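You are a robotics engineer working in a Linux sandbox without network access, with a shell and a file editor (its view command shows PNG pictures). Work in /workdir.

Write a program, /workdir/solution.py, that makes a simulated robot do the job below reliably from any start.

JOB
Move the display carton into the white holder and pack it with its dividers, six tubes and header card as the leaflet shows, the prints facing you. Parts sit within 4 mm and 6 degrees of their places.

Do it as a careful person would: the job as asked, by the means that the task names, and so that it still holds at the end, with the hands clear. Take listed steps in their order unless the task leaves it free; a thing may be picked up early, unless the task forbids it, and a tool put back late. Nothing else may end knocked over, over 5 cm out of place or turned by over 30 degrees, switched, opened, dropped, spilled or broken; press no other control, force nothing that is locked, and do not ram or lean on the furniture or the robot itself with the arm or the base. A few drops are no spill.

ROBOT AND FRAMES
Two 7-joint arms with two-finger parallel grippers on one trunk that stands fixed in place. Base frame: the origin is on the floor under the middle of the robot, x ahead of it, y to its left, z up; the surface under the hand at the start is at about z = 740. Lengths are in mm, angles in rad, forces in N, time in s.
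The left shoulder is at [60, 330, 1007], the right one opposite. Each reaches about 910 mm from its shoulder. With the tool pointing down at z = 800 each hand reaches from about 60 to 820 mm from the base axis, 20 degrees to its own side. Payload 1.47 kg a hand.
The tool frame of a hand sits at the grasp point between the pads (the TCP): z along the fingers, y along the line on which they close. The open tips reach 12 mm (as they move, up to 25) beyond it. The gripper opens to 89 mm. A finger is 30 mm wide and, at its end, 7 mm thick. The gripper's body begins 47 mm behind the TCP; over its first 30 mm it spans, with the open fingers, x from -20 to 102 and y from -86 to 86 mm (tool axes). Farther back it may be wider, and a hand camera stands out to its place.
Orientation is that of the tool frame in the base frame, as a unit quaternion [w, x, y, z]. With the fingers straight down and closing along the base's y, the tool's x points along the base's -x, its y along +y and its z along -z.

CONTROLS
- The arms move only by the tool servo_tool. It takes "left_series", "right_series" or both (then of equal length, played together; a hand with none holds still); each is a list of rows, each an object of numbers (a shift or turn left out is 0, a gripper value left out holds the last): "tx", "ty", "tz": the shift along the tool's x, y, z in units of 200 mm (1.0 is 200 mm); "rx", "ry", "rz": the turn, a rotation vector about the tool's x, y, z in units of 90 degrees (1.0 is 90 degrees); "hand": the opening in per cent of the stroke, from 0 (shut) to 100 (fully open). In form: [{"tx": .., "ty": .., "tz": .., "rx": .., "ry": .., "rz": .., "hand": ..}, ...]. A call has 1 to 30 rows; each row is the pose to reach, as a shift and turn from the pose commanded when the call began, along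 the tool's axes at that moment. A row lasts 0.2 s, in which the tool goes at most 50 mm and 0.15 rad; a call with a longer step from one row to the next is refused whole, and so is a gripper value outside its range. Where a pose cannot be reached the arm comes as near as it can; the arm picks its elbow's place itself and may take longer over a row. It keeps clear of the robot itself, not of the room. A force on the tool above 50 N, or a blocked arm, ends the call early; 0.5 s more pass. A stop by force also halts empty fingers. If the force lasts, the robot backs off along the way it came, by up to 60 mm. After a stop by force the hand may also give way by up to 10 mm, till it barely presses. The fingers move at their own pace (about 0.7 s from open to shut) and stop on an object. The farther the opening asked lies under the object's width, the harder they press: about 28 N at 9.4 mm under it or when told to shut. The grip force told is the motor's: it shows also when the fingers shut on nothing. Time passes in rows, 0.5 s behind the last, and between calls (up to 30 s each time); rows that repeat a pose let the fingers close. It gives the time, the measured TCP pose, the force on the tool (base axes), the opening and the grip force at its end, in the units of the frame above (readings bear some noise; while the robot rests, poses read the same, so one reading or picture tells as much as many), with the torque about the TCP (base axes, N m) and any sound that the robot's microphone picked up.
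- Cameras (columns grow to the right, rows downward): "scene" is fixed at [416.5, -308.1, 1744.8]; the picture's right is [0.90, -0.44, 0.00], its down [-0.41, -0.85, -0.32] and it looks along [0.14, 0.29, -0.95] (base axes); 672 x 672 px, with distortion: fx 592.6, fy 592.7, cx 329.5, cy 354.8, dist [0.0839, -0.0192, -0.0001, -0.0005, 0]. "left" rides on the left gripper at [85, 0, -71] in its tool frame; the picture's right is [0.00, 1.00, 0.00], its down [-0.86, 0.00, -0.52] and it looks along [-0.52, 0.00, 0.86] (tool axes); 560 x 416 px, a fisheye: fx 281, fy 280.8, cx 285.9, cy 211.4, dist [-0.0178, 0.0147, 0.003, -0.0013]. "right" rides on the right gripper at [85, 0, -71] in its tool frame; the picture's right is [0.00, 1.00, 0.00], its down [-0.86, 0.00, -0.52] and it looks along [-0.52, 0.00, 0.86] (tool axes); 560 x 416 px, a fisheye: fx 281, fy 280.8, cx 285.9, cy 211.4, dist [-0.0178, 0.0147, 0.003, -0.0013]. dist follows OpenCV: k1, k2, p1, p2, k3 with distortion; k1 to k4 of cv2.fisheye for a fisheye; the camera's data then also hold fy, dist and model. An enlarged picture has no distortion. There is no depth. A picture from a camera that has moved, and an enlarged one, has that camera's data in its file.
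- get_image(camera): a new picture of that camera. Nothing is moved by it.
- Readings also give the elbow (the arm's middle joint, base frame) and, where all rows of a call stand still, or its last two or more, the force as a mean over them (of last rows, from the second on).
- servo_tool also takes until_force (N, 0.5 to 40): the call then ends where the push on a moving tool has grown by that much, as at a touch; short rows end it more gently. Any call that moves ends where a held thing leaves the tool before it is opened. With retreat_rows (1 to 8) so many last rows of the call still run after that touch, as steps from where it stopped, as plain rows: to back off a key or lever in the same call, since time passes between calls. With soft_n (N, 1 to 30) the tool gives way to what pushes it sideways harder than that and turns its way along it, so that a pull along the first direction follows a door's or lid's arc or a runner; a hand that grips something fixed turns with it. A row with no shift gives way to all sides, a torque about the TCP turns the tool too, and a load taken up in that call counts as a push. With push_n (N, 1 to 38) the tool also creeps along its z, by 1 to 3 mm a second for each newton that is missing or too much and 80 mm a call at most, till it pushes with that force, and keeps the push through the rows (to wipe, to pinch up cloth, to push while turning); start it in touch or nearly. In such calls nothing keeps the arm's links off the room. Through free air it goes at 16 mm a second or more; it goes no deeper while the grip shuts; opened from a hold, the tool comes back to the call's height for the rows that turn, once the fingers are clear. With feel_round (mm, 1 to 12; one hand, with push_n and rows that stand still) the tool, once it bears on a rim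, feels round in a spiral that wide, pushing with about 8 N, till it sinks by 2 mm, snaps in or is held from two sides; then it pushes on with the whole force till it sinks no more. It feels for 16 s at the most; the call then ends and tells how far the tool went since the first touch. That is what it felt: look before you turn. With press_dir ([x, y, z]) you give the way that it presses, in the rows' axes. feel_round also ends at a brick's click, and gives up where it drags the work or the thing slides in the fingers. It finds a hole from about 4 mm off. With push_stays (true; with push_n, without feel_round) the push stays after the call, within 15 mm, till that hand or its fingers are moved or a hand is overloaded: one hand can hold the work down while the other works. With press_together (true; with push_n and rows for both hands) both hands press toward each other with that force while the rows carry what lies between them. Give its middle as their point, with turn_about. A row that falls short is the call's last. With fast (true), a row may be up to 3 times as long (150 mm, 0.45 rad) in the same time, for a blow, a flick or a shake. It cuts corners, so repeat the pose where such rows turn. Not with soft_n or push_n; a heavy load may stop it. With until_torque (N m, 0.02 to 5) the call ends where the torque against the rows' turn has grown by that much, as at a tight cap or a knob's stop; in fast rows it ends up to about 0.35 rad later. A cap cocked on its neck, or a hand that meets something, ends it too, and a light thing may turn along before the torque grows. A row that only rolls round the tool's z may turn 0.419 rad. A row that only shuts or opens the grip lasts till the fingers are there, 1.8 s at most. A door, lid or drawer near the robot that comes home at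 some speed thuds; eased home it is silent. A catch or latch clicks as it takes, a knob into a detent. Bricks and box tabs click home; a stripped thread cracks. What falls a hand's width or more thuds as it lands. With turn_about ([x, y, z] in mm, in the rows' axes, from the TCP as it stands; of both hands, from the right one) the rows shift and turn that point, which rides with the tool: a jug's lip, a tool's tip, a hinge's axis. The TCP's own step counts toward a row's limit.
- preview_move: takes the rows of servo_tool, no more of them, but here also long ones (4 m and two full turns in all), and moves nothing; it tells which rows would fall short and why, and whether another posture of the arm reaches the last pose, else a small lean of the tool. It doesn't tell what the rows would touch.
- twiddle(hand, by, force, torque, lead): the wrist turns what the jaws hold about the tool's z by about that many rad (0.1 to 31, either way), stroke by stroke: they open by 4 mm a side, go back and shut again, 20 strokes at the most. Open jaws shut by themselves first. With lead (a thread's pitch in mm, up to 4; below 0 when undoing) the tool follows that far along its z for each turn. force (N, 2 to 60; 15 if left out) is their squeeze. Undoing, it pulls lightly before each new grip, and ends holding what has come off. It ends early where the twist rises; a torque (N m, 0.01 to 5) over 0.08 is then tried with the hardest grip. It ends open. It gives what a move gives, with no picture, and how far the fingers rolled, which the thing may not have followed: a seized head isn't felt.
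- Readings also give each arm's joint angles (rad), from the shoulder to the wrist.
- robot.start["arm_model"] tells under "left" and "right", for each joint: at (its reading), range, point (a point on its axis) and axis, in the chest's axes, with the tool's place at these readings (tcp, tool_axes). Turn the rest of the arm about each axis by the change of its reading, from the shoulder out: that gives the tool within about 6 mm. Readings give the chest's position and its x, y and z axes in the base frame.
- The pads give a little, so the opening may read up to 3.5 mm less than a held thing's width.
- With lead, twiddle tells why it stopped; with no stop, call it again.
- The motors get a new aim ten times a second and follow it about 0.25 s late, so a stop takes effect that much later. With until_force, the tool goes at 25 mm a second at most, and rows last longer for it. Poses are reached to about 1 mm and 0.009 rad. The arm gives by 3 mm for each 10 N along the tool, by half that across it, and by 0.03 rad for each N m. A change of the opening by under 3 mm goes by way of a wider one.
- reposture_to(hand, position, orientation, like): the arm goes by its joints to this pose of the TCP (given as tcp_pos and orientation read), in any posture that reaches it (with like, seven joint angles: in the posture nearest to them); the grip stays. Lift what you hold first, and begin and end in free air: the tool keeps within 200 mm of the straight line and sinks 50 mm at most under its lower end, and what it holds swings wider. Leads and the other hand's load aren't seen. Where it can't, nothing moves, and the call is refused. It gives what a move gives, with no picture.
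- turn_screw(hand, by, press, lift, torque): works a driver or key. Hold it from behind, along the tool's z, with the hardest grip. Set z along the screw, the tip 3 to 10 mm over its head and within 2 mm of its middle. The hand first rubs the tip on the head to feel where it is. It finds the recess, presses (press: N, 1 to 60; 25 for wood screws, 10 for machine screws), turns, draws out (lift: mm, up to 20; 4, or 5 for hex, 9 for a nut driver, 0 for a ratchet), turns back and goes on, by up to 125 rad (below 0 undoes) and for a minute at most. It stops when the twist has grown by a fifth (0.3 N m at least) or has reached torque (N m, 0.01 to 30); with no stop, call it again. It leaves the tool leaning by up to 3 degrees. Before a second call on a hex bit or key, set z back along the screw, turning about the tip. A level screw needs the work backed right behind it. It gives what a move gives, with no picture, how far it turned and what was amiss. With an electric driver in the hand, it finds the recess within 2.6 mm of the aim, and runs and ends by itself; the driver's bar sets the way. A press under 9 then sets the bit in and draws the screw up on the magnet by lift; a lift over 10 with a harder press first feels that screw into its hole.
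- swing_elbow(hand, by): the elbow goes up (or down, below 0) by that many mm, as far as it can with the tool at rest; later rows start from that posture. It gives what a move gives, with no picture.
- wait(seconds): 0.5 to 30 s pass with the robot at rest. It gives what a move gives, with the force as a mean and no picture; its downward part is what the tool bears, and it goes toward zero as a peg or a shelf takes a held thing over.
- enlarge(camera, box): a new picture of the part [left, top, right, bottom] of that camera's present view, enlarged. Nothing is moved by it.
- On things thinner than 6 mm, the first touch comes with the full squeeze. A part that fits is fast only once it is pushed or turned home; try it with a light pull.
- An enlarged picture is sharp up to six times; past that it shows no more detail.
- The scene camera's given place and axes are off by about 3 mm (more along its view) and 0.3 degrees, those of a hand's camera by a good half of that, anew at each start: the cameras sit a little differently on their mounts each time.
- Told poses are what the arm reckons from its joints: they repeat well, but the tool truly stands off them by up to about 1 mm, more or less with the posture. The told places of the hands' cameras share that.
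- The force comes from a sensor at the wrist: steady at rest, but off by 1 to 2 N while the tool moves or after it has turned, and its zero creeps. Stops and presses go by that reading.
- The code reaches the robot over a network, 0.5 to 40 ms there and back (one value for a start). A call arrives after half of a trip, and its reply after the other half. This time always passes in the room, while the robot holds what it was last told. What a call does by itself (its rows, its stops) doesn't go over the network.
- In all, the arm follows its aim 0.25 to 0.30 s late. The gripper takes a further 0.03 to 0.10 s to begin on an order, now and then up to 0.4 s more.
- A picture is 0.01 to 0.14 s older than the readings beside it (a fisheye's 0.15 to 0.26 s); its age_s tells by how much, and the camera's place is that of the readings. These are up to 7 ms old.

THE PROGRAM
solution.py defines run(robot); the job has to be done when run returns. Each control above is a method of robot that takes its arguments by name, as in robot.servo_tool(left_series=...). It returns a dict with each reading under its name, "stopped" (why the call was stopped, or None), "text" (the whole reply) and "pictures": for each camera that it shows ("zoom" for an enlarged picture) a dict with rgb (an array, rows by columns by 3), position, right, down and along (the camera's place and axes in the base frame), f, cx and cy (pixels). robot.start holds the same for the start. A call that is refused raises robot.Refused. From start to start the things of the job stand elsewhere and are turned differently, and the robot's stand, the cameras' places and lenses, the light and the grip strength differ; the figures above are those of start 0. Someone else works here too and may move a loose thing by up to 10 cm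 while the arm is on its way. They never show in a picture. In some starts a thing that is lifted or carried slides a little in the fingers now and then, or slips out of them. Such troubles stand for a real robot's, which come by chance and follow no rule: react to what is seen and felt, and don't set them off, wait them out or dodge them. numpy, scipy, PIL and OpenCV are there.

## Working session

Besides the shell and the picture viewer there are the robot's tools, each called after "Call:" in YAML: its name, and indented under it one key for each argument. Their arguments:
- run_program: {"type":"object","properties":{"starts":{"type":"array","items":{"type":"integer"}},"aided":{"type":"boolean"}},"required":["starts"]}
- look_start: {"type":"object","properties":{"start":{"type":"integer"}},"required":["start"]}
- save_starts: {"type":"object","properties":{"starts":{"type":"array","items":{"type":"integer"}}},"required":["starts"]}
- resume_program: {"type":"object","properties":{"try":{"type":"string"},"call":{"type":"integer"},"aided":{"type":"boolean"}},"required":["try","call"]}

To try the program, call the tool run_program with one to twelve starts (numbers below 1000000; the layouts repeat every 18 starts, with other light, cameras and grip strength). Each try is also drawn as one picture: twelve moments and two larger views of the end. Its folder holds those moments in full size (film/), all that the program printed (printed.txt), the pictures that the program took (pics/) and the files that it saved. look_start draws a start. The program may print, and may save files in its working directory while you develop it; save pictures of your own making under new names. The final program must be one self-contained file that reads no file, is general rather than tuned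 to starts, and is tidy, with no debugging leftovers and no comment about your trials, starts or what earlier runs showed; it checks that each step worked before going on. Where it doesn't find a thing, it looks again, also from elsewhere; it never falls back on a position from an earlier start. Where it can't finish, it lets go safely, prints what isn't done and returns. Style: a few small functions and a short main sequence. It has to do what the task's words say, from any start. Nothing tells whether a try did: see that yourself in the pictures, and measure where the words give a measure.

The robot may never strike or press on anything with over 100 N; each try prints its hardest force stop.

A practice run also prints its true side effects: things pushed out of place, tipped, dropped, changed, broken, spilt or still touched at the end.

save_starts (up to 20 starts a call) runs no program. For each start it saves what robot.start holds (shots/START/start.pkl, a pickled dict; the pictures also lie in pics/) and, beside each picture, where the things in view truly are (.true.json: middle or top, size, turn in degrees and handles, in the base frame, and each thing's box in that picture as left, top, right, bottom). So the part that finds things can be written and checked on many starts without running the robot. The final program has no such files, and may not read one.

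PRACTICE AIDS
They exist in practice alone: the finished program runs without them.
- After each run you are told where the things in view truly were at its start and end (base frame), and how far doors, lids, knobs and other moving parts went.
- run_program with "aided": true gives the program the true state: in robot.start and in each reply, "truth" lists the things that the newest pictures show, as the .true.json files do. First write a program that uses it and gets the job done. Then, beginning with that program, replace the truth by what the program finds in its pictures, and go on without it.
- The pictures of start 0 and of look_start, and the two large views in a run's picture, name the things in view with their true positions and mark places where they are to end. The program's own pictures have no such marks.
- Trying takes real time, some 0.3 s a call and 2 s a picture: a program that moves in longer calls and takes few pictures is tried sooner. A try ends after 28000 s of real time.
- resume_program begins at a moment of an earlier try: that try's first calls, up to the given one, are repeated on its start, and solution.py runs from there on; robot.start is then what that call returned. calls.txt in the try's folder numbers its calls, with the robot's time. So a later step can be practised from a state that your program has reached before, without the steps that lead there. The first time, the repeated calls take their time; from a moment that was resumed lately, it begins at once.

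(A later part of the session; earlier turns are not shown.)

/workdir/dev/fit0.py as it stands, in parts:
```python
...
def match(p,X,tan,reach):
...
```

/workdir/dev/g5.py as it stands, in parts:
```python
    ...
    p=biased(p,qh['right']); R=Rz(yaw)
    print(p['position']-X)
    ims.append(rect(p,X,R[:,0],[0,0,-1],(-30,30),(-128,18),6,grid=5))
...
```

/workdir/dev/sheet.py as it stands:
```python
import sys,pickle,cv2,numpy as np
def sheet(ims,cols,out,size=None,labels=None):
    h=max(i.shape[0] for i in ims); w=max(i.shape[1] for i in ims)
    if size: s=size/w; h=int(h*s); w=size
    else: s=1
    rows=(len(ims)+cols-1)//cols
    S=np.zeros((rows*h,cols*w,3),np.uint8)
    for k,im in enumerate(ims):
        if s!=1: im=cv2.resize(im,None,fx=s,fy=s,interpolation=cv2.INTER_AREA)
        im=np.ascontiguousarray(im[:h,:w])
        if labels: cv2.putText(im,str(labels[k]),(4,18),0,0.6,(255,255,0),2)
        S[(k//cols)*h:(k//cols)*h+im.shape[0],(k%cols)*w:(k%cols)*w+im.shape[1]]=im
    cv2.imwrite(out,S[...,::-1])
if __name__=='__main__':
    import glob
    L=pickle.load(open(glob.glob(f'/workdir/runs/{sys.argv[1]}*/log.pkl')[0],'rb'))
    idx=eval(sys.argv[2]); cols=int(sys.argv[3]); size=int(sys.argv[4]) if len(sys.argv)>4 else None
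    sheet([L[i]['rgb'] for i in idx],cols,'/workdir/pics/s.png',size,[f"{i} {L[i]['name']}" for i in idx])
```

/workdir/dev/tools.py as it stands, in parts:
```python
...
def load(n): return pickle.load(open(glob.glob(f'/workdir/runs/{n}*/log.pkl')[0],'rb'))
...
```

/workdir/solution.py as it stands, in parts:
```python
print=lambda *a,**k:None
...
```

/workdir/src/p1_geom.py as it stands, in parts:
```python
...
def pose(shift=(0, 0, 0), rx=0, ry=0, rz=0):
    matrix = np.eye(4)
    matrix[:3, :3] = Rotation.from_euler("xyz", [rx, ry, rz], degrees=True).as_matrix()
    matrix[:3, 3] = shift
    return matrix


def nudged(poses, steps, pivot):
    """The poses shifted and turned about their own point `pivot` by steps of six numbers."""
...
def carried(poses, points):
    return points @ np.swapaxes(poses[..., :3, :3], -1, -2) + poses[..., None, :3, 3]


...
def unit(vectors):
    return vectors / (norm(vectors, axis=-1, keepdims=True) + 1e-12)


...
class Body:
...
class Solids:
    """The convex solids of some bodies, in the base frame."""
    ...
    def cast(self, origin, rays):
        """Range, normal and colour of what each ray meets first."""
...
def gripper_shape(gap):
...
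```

View /workdir/pics/s.png

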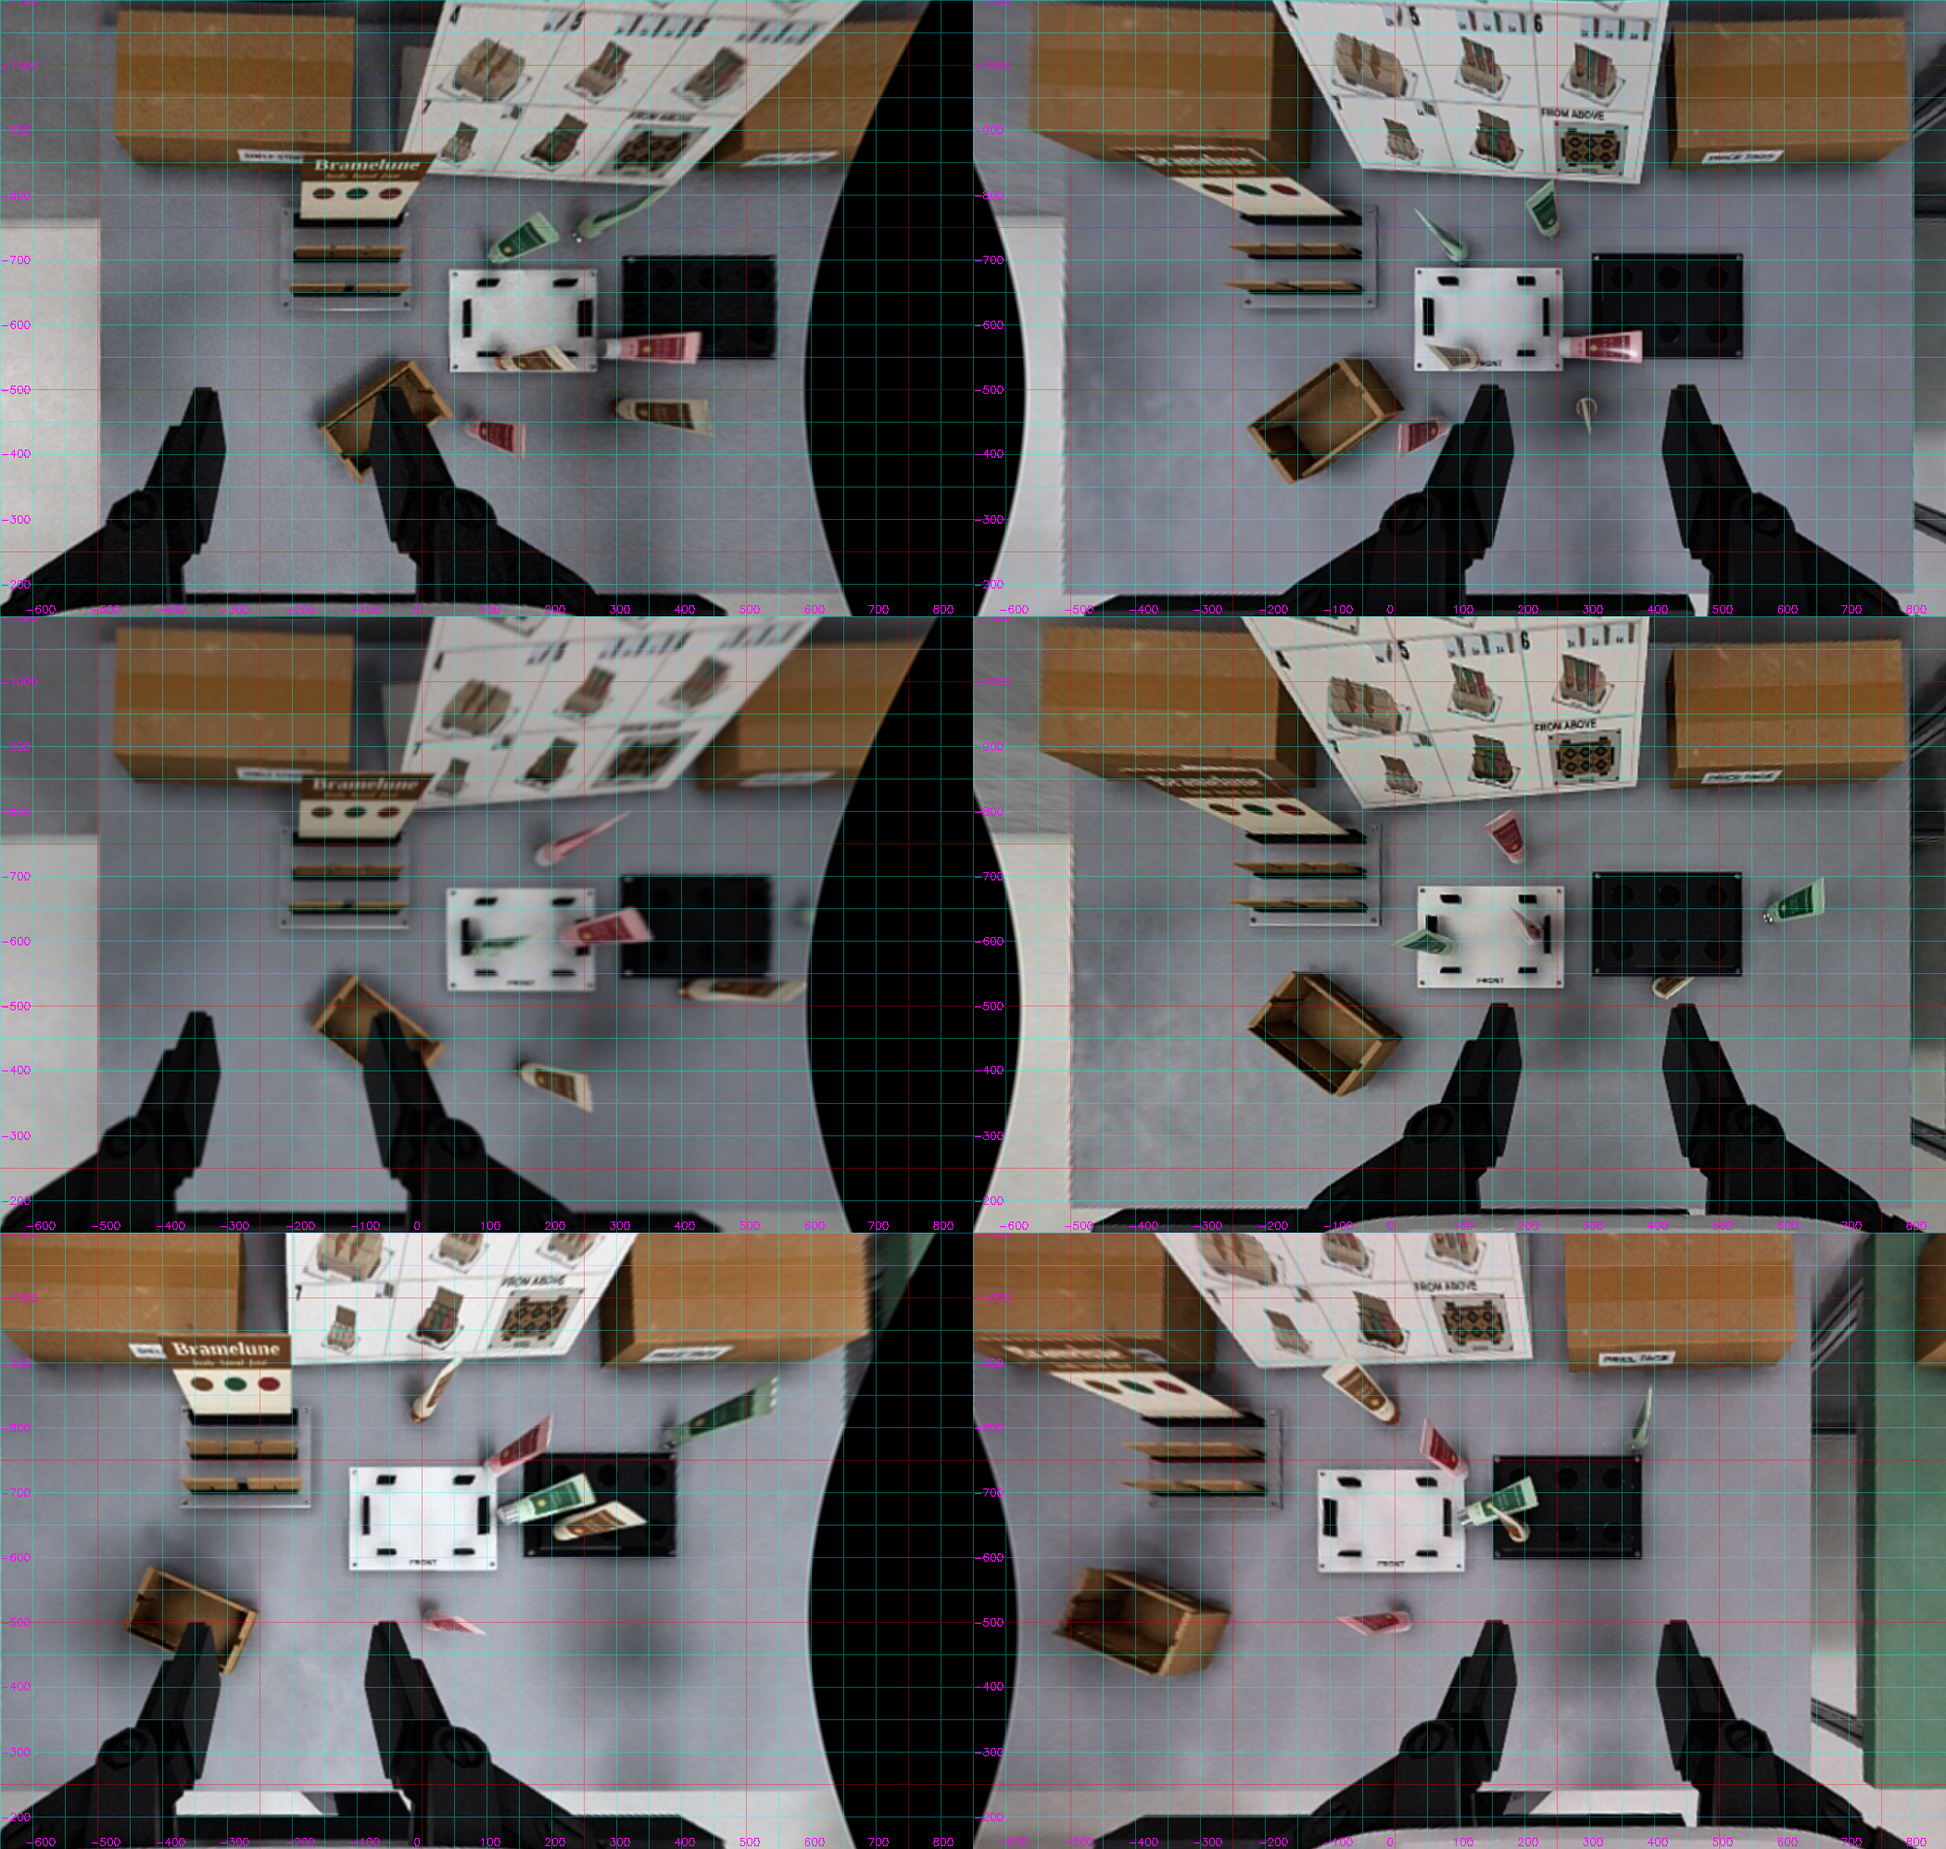

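```bash
cd /workdir/src; cat > p2_vision.py <<'E'


# ---------------------------------------------------------------- seeing

# Mean and spread of log brightness, log red/green and log blue/green, against the bench's.
TONES = {
    GREY: ((-0.05, 0, 0), (0.2, 0.02, 0.025)),
    WHITE: ((0.4, 0.03, -0.04), (0.15, 0.03, 0.04)),
    BLACK: ((-1.5, 0, 0), (0.35, 0.06, 0.06)),
    BROWN: ((-0.4, 0.35, -0.5), (0.4, 0.12, 0.15)),
    CREAM: ((0.1, 0.1, -0.2), (0.25, 0.05, 0.07)),
    PINK: ((0.0, 0.3, 0.0), (0.25, 0.1, 0.05)),
    RED: ((-0.6, 0.8, 0.1), (0.3, 0.2, 0.08)),
    MINT: ((0.0, -0.15, -0.17), (0.25, 0.06, 0.05)),
    GREEN: ((-0.8, -0.55, -0.25), (0.3, 0.2, 0.08)),
}


def tones(rgb):
    red, green, blue = cv2.split(np.log(cv2.GaussianBlur(rgb.astype(np.float32), (0, 0), 0.7) + 12))
    return np.dstack([(red + green + blue) / 3, red - green, blue - green])


def bench_tone(rgb):
    """The commonest grey of a wide picture."""
    pixels = tones(rgb)[::4, ::4].reshape(-1, 3)
    pixels = pixels[(pixels[:, 0] > 4.2) & (norm(pixels[:, 1:], axis=1) < 0.2)]
    tone = np.median(pixels, 0)
    for _ in range(5):
        tone = pixels[norm((pixels - tone) / (0.25, 0.06, 0.06), axis=1) < 1].mean(0)
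    return tone


class View(Body):
    """A picture with its camera's pose; `mount` is that camera's error on its hand."""

    def __init__(self, picture, mount, grey, robot_bodies):
        super().__init__(None, pose(picture["position"]), "view")
        self.pose[:3, :3] = np.transpose([picture[k] for k in ("right", "down", "along")])
        self.mount, self.grey, self.robot_bodies = mount, grey, robot_bodies
        self.rgb = picture["rgb"]
        self.focal = np.array([picture["f"], picture.get("fy", picture["f"])])
        self.centre = np.array([picture["cx"], picture["cy"]])
        self.bend = picture["dist"] if picture.get("model") == "fisheye" else None

    @property
    def eye(self):
        return (self.pose @ self.mount.pose)[:3, 3]

    def radius_at(self, angle):
        if self.bend is None:
            return np.tan(np.minimum(angle, 1.5))
        return angle * np.polyval([*self.bend[::-1], 1], angle * angle)

    def project(self, points):
        seen = carried(inv(self.pose @ self.mount.pose), points)
        off = np.hypot(seen[..., :1], seen[..., 1:2]) + 1e-9
        radius = self.radius_at(np.arctan2(off, seen[..., 2:]))
        return self.centre + self.focal * seen[..., :2] * (radius / off)

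    def inside(self, pixels):
        ok = ((pixels > 2) & (pixels < np.array(self.rgb.shape[1::-1]) - 3)).all(-1)
        return ok if self.bend is None else ok & (norm(pixels - self.centre, axis=-1) < 285)

    @cached_property
    def membership(self):
        """For each colour, how likely each pixel is to show it."""
        tone = (tones(self.rgb) - self.grey).astype(np.float32)
        odds = np.zeros((10, *tone.shape[:2]), np.float32)
        for colour, (mean, spread) in TONES.items():
            distance = (((tone - np.float32(mean)) / np.float32(spread)) ** 2).sum(2)
            odds[colour] = (1 + distance / 8) ** -5.5 / np.prod(spread)
        return odds / (odds.sum(0) + 0.5)

    def evidence(self, others):
        """How much better each colour explains each pixel than the others do, and their range."""
        height, width = self.rgb.shape[:2]
        grid = np.dstack(np.meshgrid(np.arange(width), np.arange(height)))
        flat = (grid[::2, ::2].reshape(-1, 2) + 0.5 - self.centre) / self.focal
        angles = np.linspace(0, 1.45, 400)
        angle = np.interp(norm(flat, axis=1), self.radius_at(angles), angles)
        rays = np.c_[unit(flat) * np.sin(angle)[:, None], np.cos(angle)]
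        rays = rays @ (self.pose @ self.mount.pose)[:3, :3].T
        depth, _, colour = Solids(others + self.robot_bodies).cast(self.eye, rays)
        index = (grid[..., 1] // 2) * ((width + 1) // 2) + grid[..., 0] // 2
        gain = self.membership - np.take_along_axis(self.membership, colour[index][None], 0)
        gain[ANY] = 0
        return gain, depth[index] * self.inside(grid)

    def match_edges(self, body, others, reach):
        """The body's visible edge points, and where the picture has an edge within reach of each."""
        points, directions = body.shape.edges
        placed, directions = carried(body.pose, points), directions @ body.pose[:3, :3].T
        sight = placed - self.eye
        distance, aside = norm(sight, axis=1), 0.1 * unit(np.cross(sight, directions))
        solids = Solids([body] + others + [b for b in self.robot_bodies if b is not body])
        depth, normal, colour = zip(*[solids.cast(self.eye, unit(sight + s * aside))
                                      for s in (1, -1)])
        distinct = ((abs(depth[0] - depth[1]) > 3) | (colour[0] != colour[1])
                    | ((normal[0] * normal[1]).sum(1) < 0.6))
        pixels = self.project(placed)
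        along = unit(self.project(placed + directions) - pixels)
        keep = (distinct & (np.maximum(*depth) > distance - 0.5) & self.inside(pixels)
                & (np.minimum(*depth) > distance - 8))
        points, pixels, along = points[keep], pixels[keep], along[keep]
        across, scale = along[:, ::-1] * (-1, 1), self.focal[0] / np.median(distance)
        shift, strength = self.steepest(pixels, along, across, max(2, reach * scale))
        return Match(self, body, points, pixels + shift[:, None] * across, across, strength, scale)

    def steepest(self, pixels, along, across, reach):
        if not len(pixels):
            return np.zeros(0), np.zeros(0)
        smooth = cv2.GaussianBlur(self.rgb.astype(np.float32), (0, 0), 0.8)
        offsets = np.arange(-np.ceil(reach) - 1, np.ceil(reach) + 1.1, 0.5)
        lines = pixels[:, None] + offsets[:, None] * across[:, None]
        profile = sum(cv2.remap(smooth, np.float32(lines + k * along[:, None]), None,
                                cv2.INTER_LINEAR, borderMode=cv2.BORDER_REPLICATE)
                      for k in (-1.5, 0, 1.5)) / 3
        slope = norm(profile[:, 2:] - profile[:, :-2], axis=2)
        before, here, after, offsets = slope[:, :-2], slope[:, 1:-1], slope[:, 2:], offsets[2:-2]
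        merit = ((here >= before) & (here > after)) * np.sqrt(here) * np.exp(-(offsets / reach) ** 2)
        best = np.arange(len(pixels)), merit.argmax(1)
        shift = 0.25 * (before - after)[best] / np.minimum((before - 2 * here + after)[best], -1e-6)
        strength = np.clip((here[best] - 3) / 10, 0, 1) * (merit[best] > 0)
        return offsets[best[1]] + np.clip(shift, -0.5, 0.5), strength


class Match(namedtuple("Match", "view body points targets across strength scale")):
    def misses(self):
        """How far (px) the body's edge points lie from the edges that were found for them."""
        pixels = self.view.project(carried(self.body.pose, self.points))
        return ((pixels - self.targets) * self.across).sum(1)


def fit_edges(bodies, views, others, free, reach=2.5):
    """Shifts and turns all in `free` ({body: spread in its own axes}) till the bodies' edges
    meet those in the views. Returns the share of edge points that then do."""
    starts, steps = [item.pose for item in free], np.zeros(6 * len(free))

    def misses(steps):
        for (item, spread), start, step in zip(free.items(), starts, steps.reshape(-1, 6)):
            item.pose = start @ nudged(np.eye(4), step * spread, item.pivot)
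        return np.hstack([match.misses() for match in matches])

    for window in np.geomspace(reach, 0.8, 4):
        matches = [view.match_edges(body, [b for b in others + bodies if b is not body], window)
                   for view in views for body in bodies]
        strength = np.hstack([match.strength for match in matches])
        tolerance = np.hstack([np.full(len(m.points), max(0.4, window * m.scale / 4))
                               for m in matches])
        miss, change = misses(steps), np.zeros(len(steps))
        slopes = np.transpose([(misses(steps + 0.01 * e) - miss) / 0.01 for e in np.eye(len(steps))])
        for _ in range(8):
            weight = 0.3 * strength / (1 + ((miss + slopes @ change) / tolerance) ** 2)
            weighted = slopes.T * weight
            change = -np.linalg.solve(weighted @ slopes + np.eye(len(steps)), weighted @ miss + steps)
        steps = steps + change
        miss = misses(steps)
    return np.sum((abs(miss) < 2 * tolerance) & (strength > 0)) / (len(miss) + 10)


def colour_scores(shape, poses, views, evidence, count):
    """For each pose: the colour evidence summed over the shape's image, and that image's size."""
    points, normals, colours = (array[:count] for array in shape.surface)
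    placed, score, size = carried(poses, points), 0, 0
    facing = normals @ np.swapaxes(poses[:, :3, :3], 1, 2)
    for view, (gain, depth) in zip(views, evidence):
        sight = view.eye - placed
        distance = np.sqrt(np.einsum("nmc,nmc->nm", sight, sight))
        last = np.array(depth.shape[::-1]) - 1
        column, row = np.moveaxis(np.clip(view.project(placed) + 0.5, 0, last).astype(int), 2, 0)
        weight = np.einsum("nmc,nmc->nm", sight, facing).clip(0) / distance ** 3
        weight *= distance.mean() ** 2 / count * (distance < depth[row, column] + 4)
        score = score + (weight * gain[colours, row, column]).sum(1)
        size = size + (weight * (colours != ANY)).sum(1)
    return score, size


def search(body, starts, spread, views, others):
    """Moves the body to the pose, bred from `starts`, that suits the views' colours best.
    Returns how well it does: 1 where every pixel agrees, -1 where none does."""
    evidence = [view.evidence(others) for view in views]
    poses = np.array(starts)
    rounds = [(60, 200, 1), (100, 80, 0.7), (200, 40, 0.5), (300, 16, 0.3), (600, 8, 0.18),
              (1200, 4, 0.1), (1600, 2, 0.06)]
    for count, keep, share in rounds:
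        score, _ = colour_scores(body.shape, poses, views, evidence, count)
        best = poses[np.argsort(-score)[:keep]]
        parents = best[np.arange(150000 // count) % len(best)]
        steps = RANDOM.normal(size=(len(parents), 6)) * spread * share
        poses = np.vstack([best, nudged(parents, steps * (RANDOM.random(steps.shape) < 0.7),
                                        body.pivot)])
    score, size = colour_scores(body.shape, poses, views, evidence, 2500)
    body.pose = poses[score.argmax()]
    return score.max() / (size[score.argmax()] + 0.02)
E
cd ../dev; cat > lib.py <<'E'
import glob,json,pickle,time,sys
for f in ('p1_geom','p2_vision'): exec(compile(open(f'/workdir/src/{f}.py').read(),f,'exec'))
from sheet import sheet
np.set_printoptions(precision=2,suppress=True,linewidth=170)
def L_(s): return pickle.load(open(sorted(glob.glob(f'/workdir/runs/*_start{s}/log.pkl'))[-1],'rb'))
def mkviews(L,mounts=None):
    mounts=mounts or {h:Body(None,np.eye(4)) for h in ('left','right')}
    V=[];grey={}
    for p in L:
        if p['cam']=='scene': continue
        if p.get('model')=='fisheye': grey[p['cam']]=bench_tone(p['rgb'])
        rb=[Body(gripper_shape(round(g)),T) for g,T in zip(p['gap'],(p['TL'],p['TR']))]
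        v=View(p,mounts[p['cam']],grey[p['cam']],rb); v.tag=p['name']; v.cam=p['cam']; V.append(v)
    return V,mounts
def truths(L):
    T={}
    for p in L:
        for t in p['truth'] or []: T[(t['name'],tuple(np.round(np.array(t['centre'])/4)))]=t
    out=[]
    for t in T.values():
        if not any(o['name']==t['name'] and norm(np.array(o['centre'])-t['centre'])<10 for o in out): out.append(t)
    return out
def overlay(v,bodies,others=(),scale=1,col=(0,255,0)):
    im=cv2.resize(v.rgb,None,fx=scale,fy=scale,interpolation=cv2.INTER_CUBIC)
    for b in bodies:
        m=v.match_edges(b,[o for o in list(bodies)+list(others) if o is not b],2)
        for u in v.project(carried(b.pose,m.points)): cv2.circle(im,tuple(np.round(((u+.5)*scale-.5)*4).astype(int)),2,col,-1,cv2.LINE_AA,2)
    return im
PAL=np.array([(255,0,255),(128,128,128),(255,255,255),(0,0,0),(160,90,20),(240,220,150),(255,150,170),(200,0,40),(150,240,170),(0,110,40)],float)
def classim(v):
    m=v.membership.copy(); m[0]=1-m.sum(0); return np.einsum('chw,ck->hwk',m,PAL).clip(0,255).astype(np.uint8)
E
cat > t6.py <<'E'
exec(open('lib.py').read())
ims=[]
for s in (36,43,44):
    V,M=mkviews(L_(s))
    ims+=[V[0].rgb,classim(V[0]),overlay(V[2],[V[2].robot_bodies[1]]),classim(V[8])[:416]]
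    print([v.grey for v in V if v.bend is not None])
sheet(ims,4,'/workdir/pics/s.png')
E
python3 t6.py
```

```text
[array([ 4.87, -0.01,  0.04], dtype=float32), array([ 4.87, -0.02,  0.08], dtype=float32), array([ 4.97, -0.01,  0.05], dtype=float32), array([ 4.82, -0.02,  0.08], dtype=float32)]
[array([ 4.78,  0.01, -0.03], dtype=float32), array([ 4.96, -0.03,  0.  ], dtype=float32), array([ 4.82,  0.01, -0.03], dtype=float32), array([ 4.9 , -0.03,  0.  ], dtype=float32)]
[array([ 4.83, -0.02,  0.05], dtype=float32), array([ 4.88, -0.01,  0.02], dtype=float32), array([ 4.83, -0.02,  0.05], dtype=float32), array([ 4.8 , -0.02,  0.03], dtype=float32)]
```

View /workdir/pics/s.png

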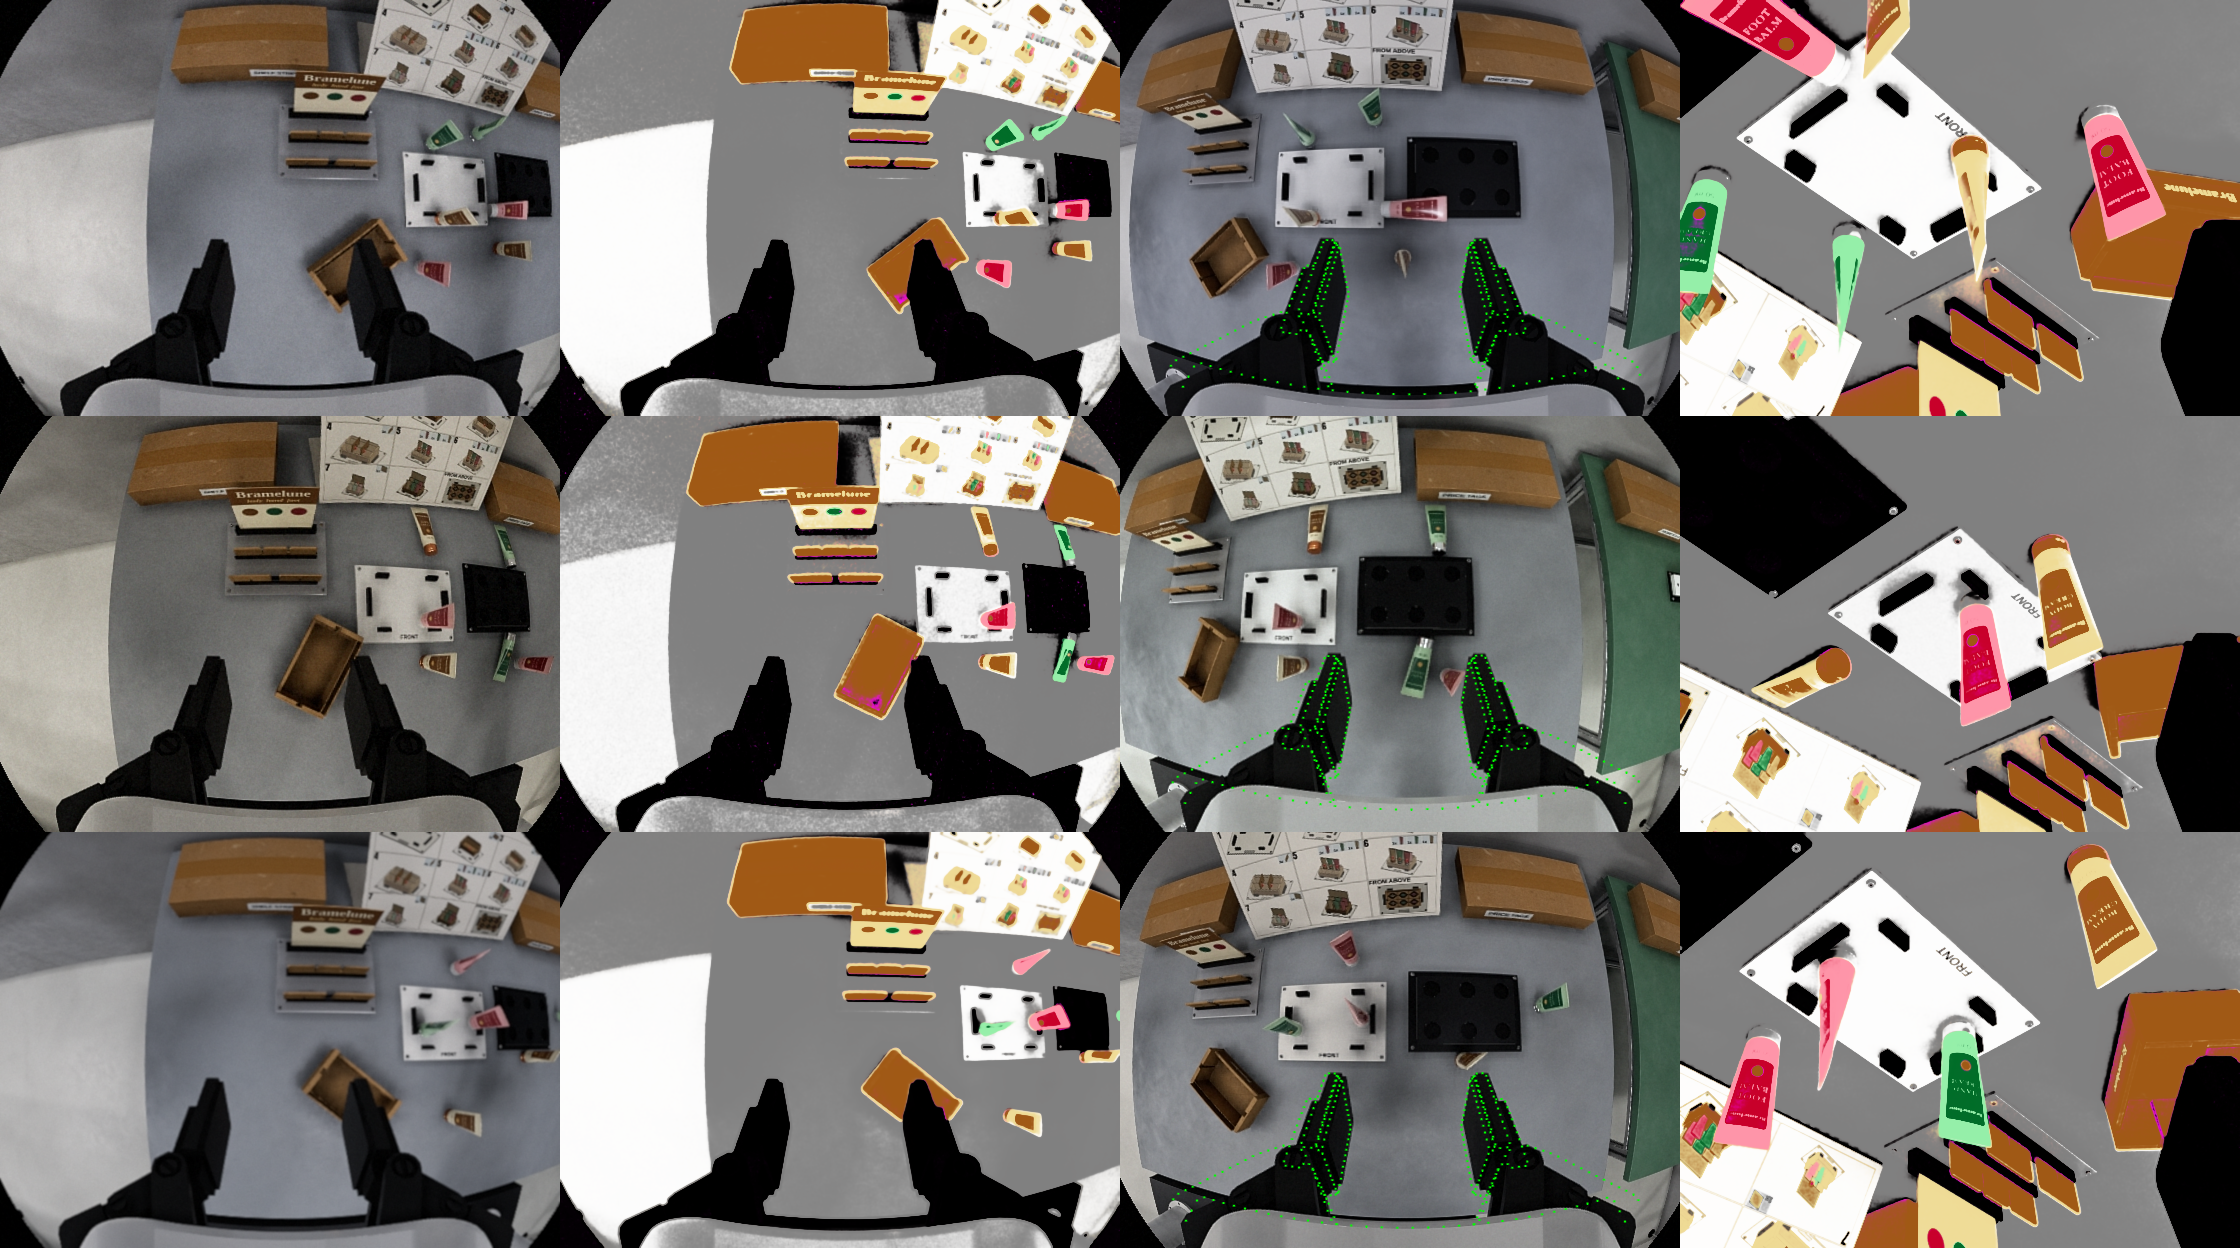

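```bash
cd /workdir/dev; cat > t7.py <<'E'
exec(open('lib.py').read())
def strewn(rests,xs,ys,yaw=180,count=12000):
    steps=RANDOM.uniform([xs[0],ys[0],BENCH_TOP,0,0,-yaw],[xs[1],ys[1],BENCH_TOP,0,0,yaw],(count,6))
    return nudged(np.array(rests)[np.arange(count)%len(rests)],steps,np.zeros(3))
FLAT=np.array([25,25,0,0,0,12.])
def survey(V,log):
    W=[]
    def add(name,starts,spread):
        b=Body(SHAPES[name],np.eye(4),name); t=time.time(); b.score=search(b,starts,spread,V,[BENCH]+W); W.append(b); b.t=time.time()-t; return b
    add('leaflet',strewn([pose()],(820,1050),(-450,300),15,3000),FLAT)
    for _ in range(2): add('parcel',strewn([pose()],(850,1050),(-750,600),15,3000),FLAT)
    H=add('holder',strewn([pose()],(450,750),(-350,300),20,6000),FLAT)
    x,y=H.pose[:2,3]; xs,ys=(x-380,x+260),(y-620,y+620)
    add('tray',strewn([pose()],xs,ys,20,6000),FLAT)
    add('carton',strewn([pose()],xs,ys),FLAT*[1,1,1,1,1,2])
    hd=add('header card',strewn([pose((0,0,6))],xs,ys,20),FLAT)
    R=add('rack',[hd.pose@pose((-53,0,-6))],FLAT*.4)
    for n,p in (('long divider',(0,0,6)),('short divider',(-52,46,6)),('short divider',(-52,-46,6))): add(n,[R.pose@pose(p)],FLAT*.15)
    for n in ('pink tube','green tube','cream tube')*2:
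        add(n,strewn([pose(),pose((0,0,15),ry=92)],xs,ys,180,20000),np.array([20,20,5,6,6,25.]))
    return W
if __name__=='__main__':
  for s in eval(sys.argv[1]):
    L=L_(s); V,M=mkviews(L); t0=time.time()
    W=survey([v for v in V if v.bend is not None],None)
    pickle.dump([(b.name,b.pose) for b in W],open(f'/workdir/dev/W{s}.pkl','wb'))
    T=truths(L); o=''
    for b in W:
        yaw=np.degrees(np.arctan2(-b.pose[0,1],b.pose[1,1])); tilt=np.degrees(np.arccos(b.pose[2,2].clip(-1,1)))
        c=[t for t in T if b.name.split()[-1] in t['name'].split() and (b.name.split()[0] in t['name'] or 'tube' in b.name)]
        if c:
            t=min(c,key=lambda t:norm(t['centre']-b.middle)); m=360 if b.name=='carton' else 180
            o+=f"{b.name[:3]}{b.score:.2f}[{norm(t['centre']-b.middle):.0f},{(yaw-90-t['yaw']+m/2)%m-m/2:.0f},{tilt-t['tilt']:.0f}] "
        else: o+=f"{b.name[:3]}{b.score:.2f}({b.pose[0,3]:.0f},{b.pose[1,3]:.0f},{yaw:.0f}) "
    print(s,round(time.time()-t0),o,flush=True)
E
export OMP_NUM_THREADS=1 OPENBLAS_NUM_THREADS=1; python3 t7.py "range(36,45)" > a.txt & python3 t7.py "range(45,54)" > b.txt; wait; cat a.txt b.txt
```

```text
36 25 lea0.61(920,-177,-4) par0.84(926,276,-1) par0.70(922,-581,2) hol0.51(608,-149,0) tra0.80(625,-419,0) car0.80[4,1,0] hea0.56[6,1,-1] rac0.27(697,121,0) lon0.82[2,-0,0] sho0.77[3,2,0] sho0.79[2,1,0] pin0.78[2,2,1] gre0.74[5,1,1] cre0.66[6,5,1] pin0.71[6,-2,0] gre0.66[4,2,2] cre0.68[5,-1,1] 
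37 23 lea0.61(924,-136,-1) par0.85(924,330,-3) par0.70(917,-529,3) hol0.54(605,-100,-0) tra0.93(622,-368,0) car0.86[1,-0,0] hea0.50[4,1,-1] rac0.32(697,167,1) lon0.82[1,0,0] sho0.78[2,2,0] sho0.81[0,1,0] pin0.79[2,0,1] gre0.86[2,1,1] cre0.70[1,1,1] pin0.65[2,-8,0] gre0.67[2,3,-1] cre0.33[10,1,1] 
38 23 lea0.35(916,-127,4) par0.83(924,278,-3) par0.67(920,-580,2) hol0.01(608,-152,-1) tra0.75(623,-416,0) car0.80[1,-0,0] hea0.35[6,1,-1] rac0.15(696,120,-2) lon0.83[4,-0,0] sho0.74[3,-1,0] sho0.77[1,2,0] pin0.74[4,8,3] gre0.67[4,3,2] cre0.59[1,1,2] pin0.66[4,1,0] gre0.66[5,3,1] cre0.38[8,7,7] 
39 25 lea0.13(936,-79,-0) par0.80(921,326,-3) par0.69(918,-533,4) hol0.11(625,-369,2) tra0.84(624,-370,1) car0.84[3,-1,0] hea0.32[5,-0,-1] rac0.21(695,162,1) lon0.84[1,1,0] sho0.74[3,2,0] sho0.82[1,1,0] pin0.72[3,5,1] gre0.77[4,0,2] cre0.59[2,-3,1] pin0.69[4,3,1] gre0.78[1,2,2] cre0.42[126,29,93] 
40 23 lea0.63(942,-71,-2) par0.83(923,381,-3) par0.70(918,-480,3) hol0.62(607,-51,-0) tra0.83(623,-319,-1) car0.84[1,-0,0] hea0.52[7,0,-1] rac0.24(698,216,1) lon0.84[2,1,0] sho0.76[1,1,0] sho0.83[2,3,0] pin0.75[1,2,2] gre0.82[4,2,2] cre0.65[3,1,3] pin0.73[3,2,3] gre0.74[4,-0,2] cre0.64[3,0,1] 
41 22 lea0.30(921,32,2) par0.72(921,-383,1) par0.78(922,475,-3) hol0.11(626,-222,-0) tra0.82(624,-221,-1) car0.82[2,0,0] hea0.30[9,-1,-1] rac0.19(697,318,1) lon0.83[1,1,0] sho0.72[3,2,0] sho0.79[2,2,0] pin0.75[2,1,1] gre0.72[2,-1,1] cre0.62[2,-1,1] pin0.51[2,2,3] gre0.63[2,-1,1] cre0.59[5,-3,1] 
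42 22 lea0.50(892,-36,2) par0.79(923,423,-3) par0.71(919,-425,0) hol0.23(607,1,0) tra0.91(624,-271,-0) car0.83[1,2,0] hea0.33[10,0,-1] rac0.18(697,266,0) lon0.83[1,1,0] sho0.74[3,1,0] sho0.78[1,4,0] pin0.65[1,0,-1] gre0.70[3,9,1] cre0.55[3,11,2] pin0.55[2,2,2] gre0.72[2,5,2] cre0.50[6,-1,1] 
43 21 lea0.64(936,-71,3) par0.82(922,368,-3) par0.73(915,-477,2) hol0.48(607,-51,-1) tra0.89(623,-320,-0) car0.85[3,0,0] hea0.46[8,-1,-1] rac0.27(696,213,-1) lon0.84[2,-0,0] sho0.77[2,1,0] sho0.82[2,1,0] pin0.77[2,0,1] gre0.77[1,-1,-0] cre0.76[4,5,1] pin0.76[0,2,1] gre0.76[2,-0,-1] cre0.70[4,0,-2] 
44 21 lea0.62(912,-159,3) par0.85(926,277,-1) par0.72(920,-578,2) hol0.51(607,-150,-1) tra0.84(624,-418,-0) car0.85[1,-0,0] hea0.57[2,0,-1] rac0.25(697,118,0) lon0.80[1,1,0] sho0.76[4,1,0] sho0.75[0,2,0] pin0.70[3,-3,2] gre0.62[3,3,2] cre0.71[2,-5,1] pin0.76[2,2,2] gre0.81[3,4,1] cre0.74[2,5,1] 
45 25 lea0.48(909,-24,-0) par0.73(919,-428,2) par0.79(920,426,-2) hol0.30(606,1,0) tra0.91(622,-269,-0) car0.82[1,0,0] hea0.32[9,0,-1] rac0.17(695,266,0) lon0.83[2,0,0] sho0.74[1,0,0] sho0.82[3,2,0] pin0.77[6,2,3] gre0.80[6,2,1] cre0.65[4,-1,3] pin0.60[5,-3,1] gre0.70[5,-1,0] cre0.59[12,3,0] 
46 23 lea0.65(904,-44,-13) par0.83(928,377,-1) par0.70(914,-483,4) hol0.57(605,-50,-1) tra0.89(623,-320,-0) car0.85[1,-1,0] hea0.49[6,1,-1] rac0.26(698,216,0) lon0.84[1,1,0] sho0.78[2,1,0] sho0.82[1,3,0] pin0.66[1,1,2] gre0.79[1,2,1] cre0.60[6,0,0] pin0.67[2,3,1] gre0.65[3,-6,3] cre0.58[2,2,1] 
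47 23 lea0.47(884,-59,-1) par0.83(917,323,-3) par0.72(918,-523,2) hol0.39(606,-100,-0) tra0.93(624,-366,0) car0.79[2,0,0] hea0.48[5,-0,-1] rac0.32(694,166,2) lon0.82[2,1,0] sho0.79[4,0,0] sho0.77[2,2,0] pin0.69[5,-1,-5] gre0.78[3,-2,1] cre0.63[3,4,2] pin0.77[3,-1,1] gre0.65[1,2,0] cre0.47[5,-10,4] 
48 25 lea0.56(908,-152,-3) par0.83(926,276,-2) par0.72(917,-580,2) hol0.13(608,-145,0) tra0.89(625,-415,-1) car0.82[2,-1,0] hea0.49[6,1,-1] rac0.22(696,118,1) lon0.82[1,0,0] sho0.80[1,1,0] sho0.78[1,2,0] pin0.73[7,-3,1] gre0.75[4,3,0] cre0.62[6,4,3] pin0.62[4,-4,3] gre0.72[4,1,1] cre0.65[8,0,4] 
49 22 lea0.49(892,-149,-7) par0.84(925,278,-1) par0.69(925,-572,-1) hol0.19(608,-146,0) tra0.89(626,-416,0) car0.85[2,2,0] hea0.43[5,1,-1] rac0.24(697,115,1) lon0.83[0,1,0] sho0.74[1,1,0] sho0.82[4,2,0] pin0.70[3,2,0] gre0.81[5,1,0] cre0.60[4,3,1] pin0.70[3,2,2] gre0.51[5,-1,1] cre0.57[6,-2,2] 
50 22 lea0.54(993,1,-0) par0.78(971,427,-3) par0.70(970,-424,3) hol0.49(658,2,-1) tra0.72(675,-269,-1) car0.83[1,0,0] hea0.33[9,2,-1] rac0.22(747,263,3) lon0.82[3,2,0] sho0.71[24,5,0] sho0.70[2,3,0] pin0.67[2,-3,1] gre0.65[4,3,5] cre0.62[2,0,2] pin0.72[3,1,0] gre0.63[4,1,2] cre0.52[6,5,6] 
51 21 lea0.64(929,-25,-5) par0.78(970,426,-3) par0.73(972,-430,-0) hol0.58(656,4,-0) tra0.87(674,-271,-0) car0.85[1,-0,0] hea0.51[11,-0,-1] rac0.24(745,267,0) lon0.86[1,0,0] sho0.81[1,1,0] sho0.84[1,1,0] pin0.75[4,4,1] gre0.79[2,1,0] cre0.60[4,-1,0] pin0.73[3,-1,-0] gre0.62[9,-2,-2] cre0.71[5,7,1] 
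52 20 lea0.59(906,-70,6) par0.83(922,328,-3) par0.73(921,-532,3) hol0.54(607,-101,0) tra0.93(623,-368,-0) car0.82[6,179,0] hea0.51[7,-1,-1] rac0.29(698,168,1) lon0.83[2,1,0] sho0.78[1,1,0] sho0.79[2,1,0] pin0.72[3,2,2] gre0.70[4,0,0] cre0.73[3,-3,1] pin0.70[3,5,1] gre0.77[3,-1,1] cre0.73[3,-1,2] 
53 22 lea0.57(939,-81,-3) par0.85(927,331,-0) par0.71(920,-527,3) hol0.48(608,-98,0) tra0.88(625,-370,-0) car0.81[6,178,0] hea0.51[8,1,-1] rac0.26(698,172,-0) lon0.83[2,0,0] sho0.75[2,1,0] sho0.84[2,2,0] pin0.72[3,-4,2] gre0.78[3,-2,2] cre0.61[3,-5,2] pin0.77[2,-2,0] gre0.67[2,6,2] cre0.74[5,-2,0] 
```

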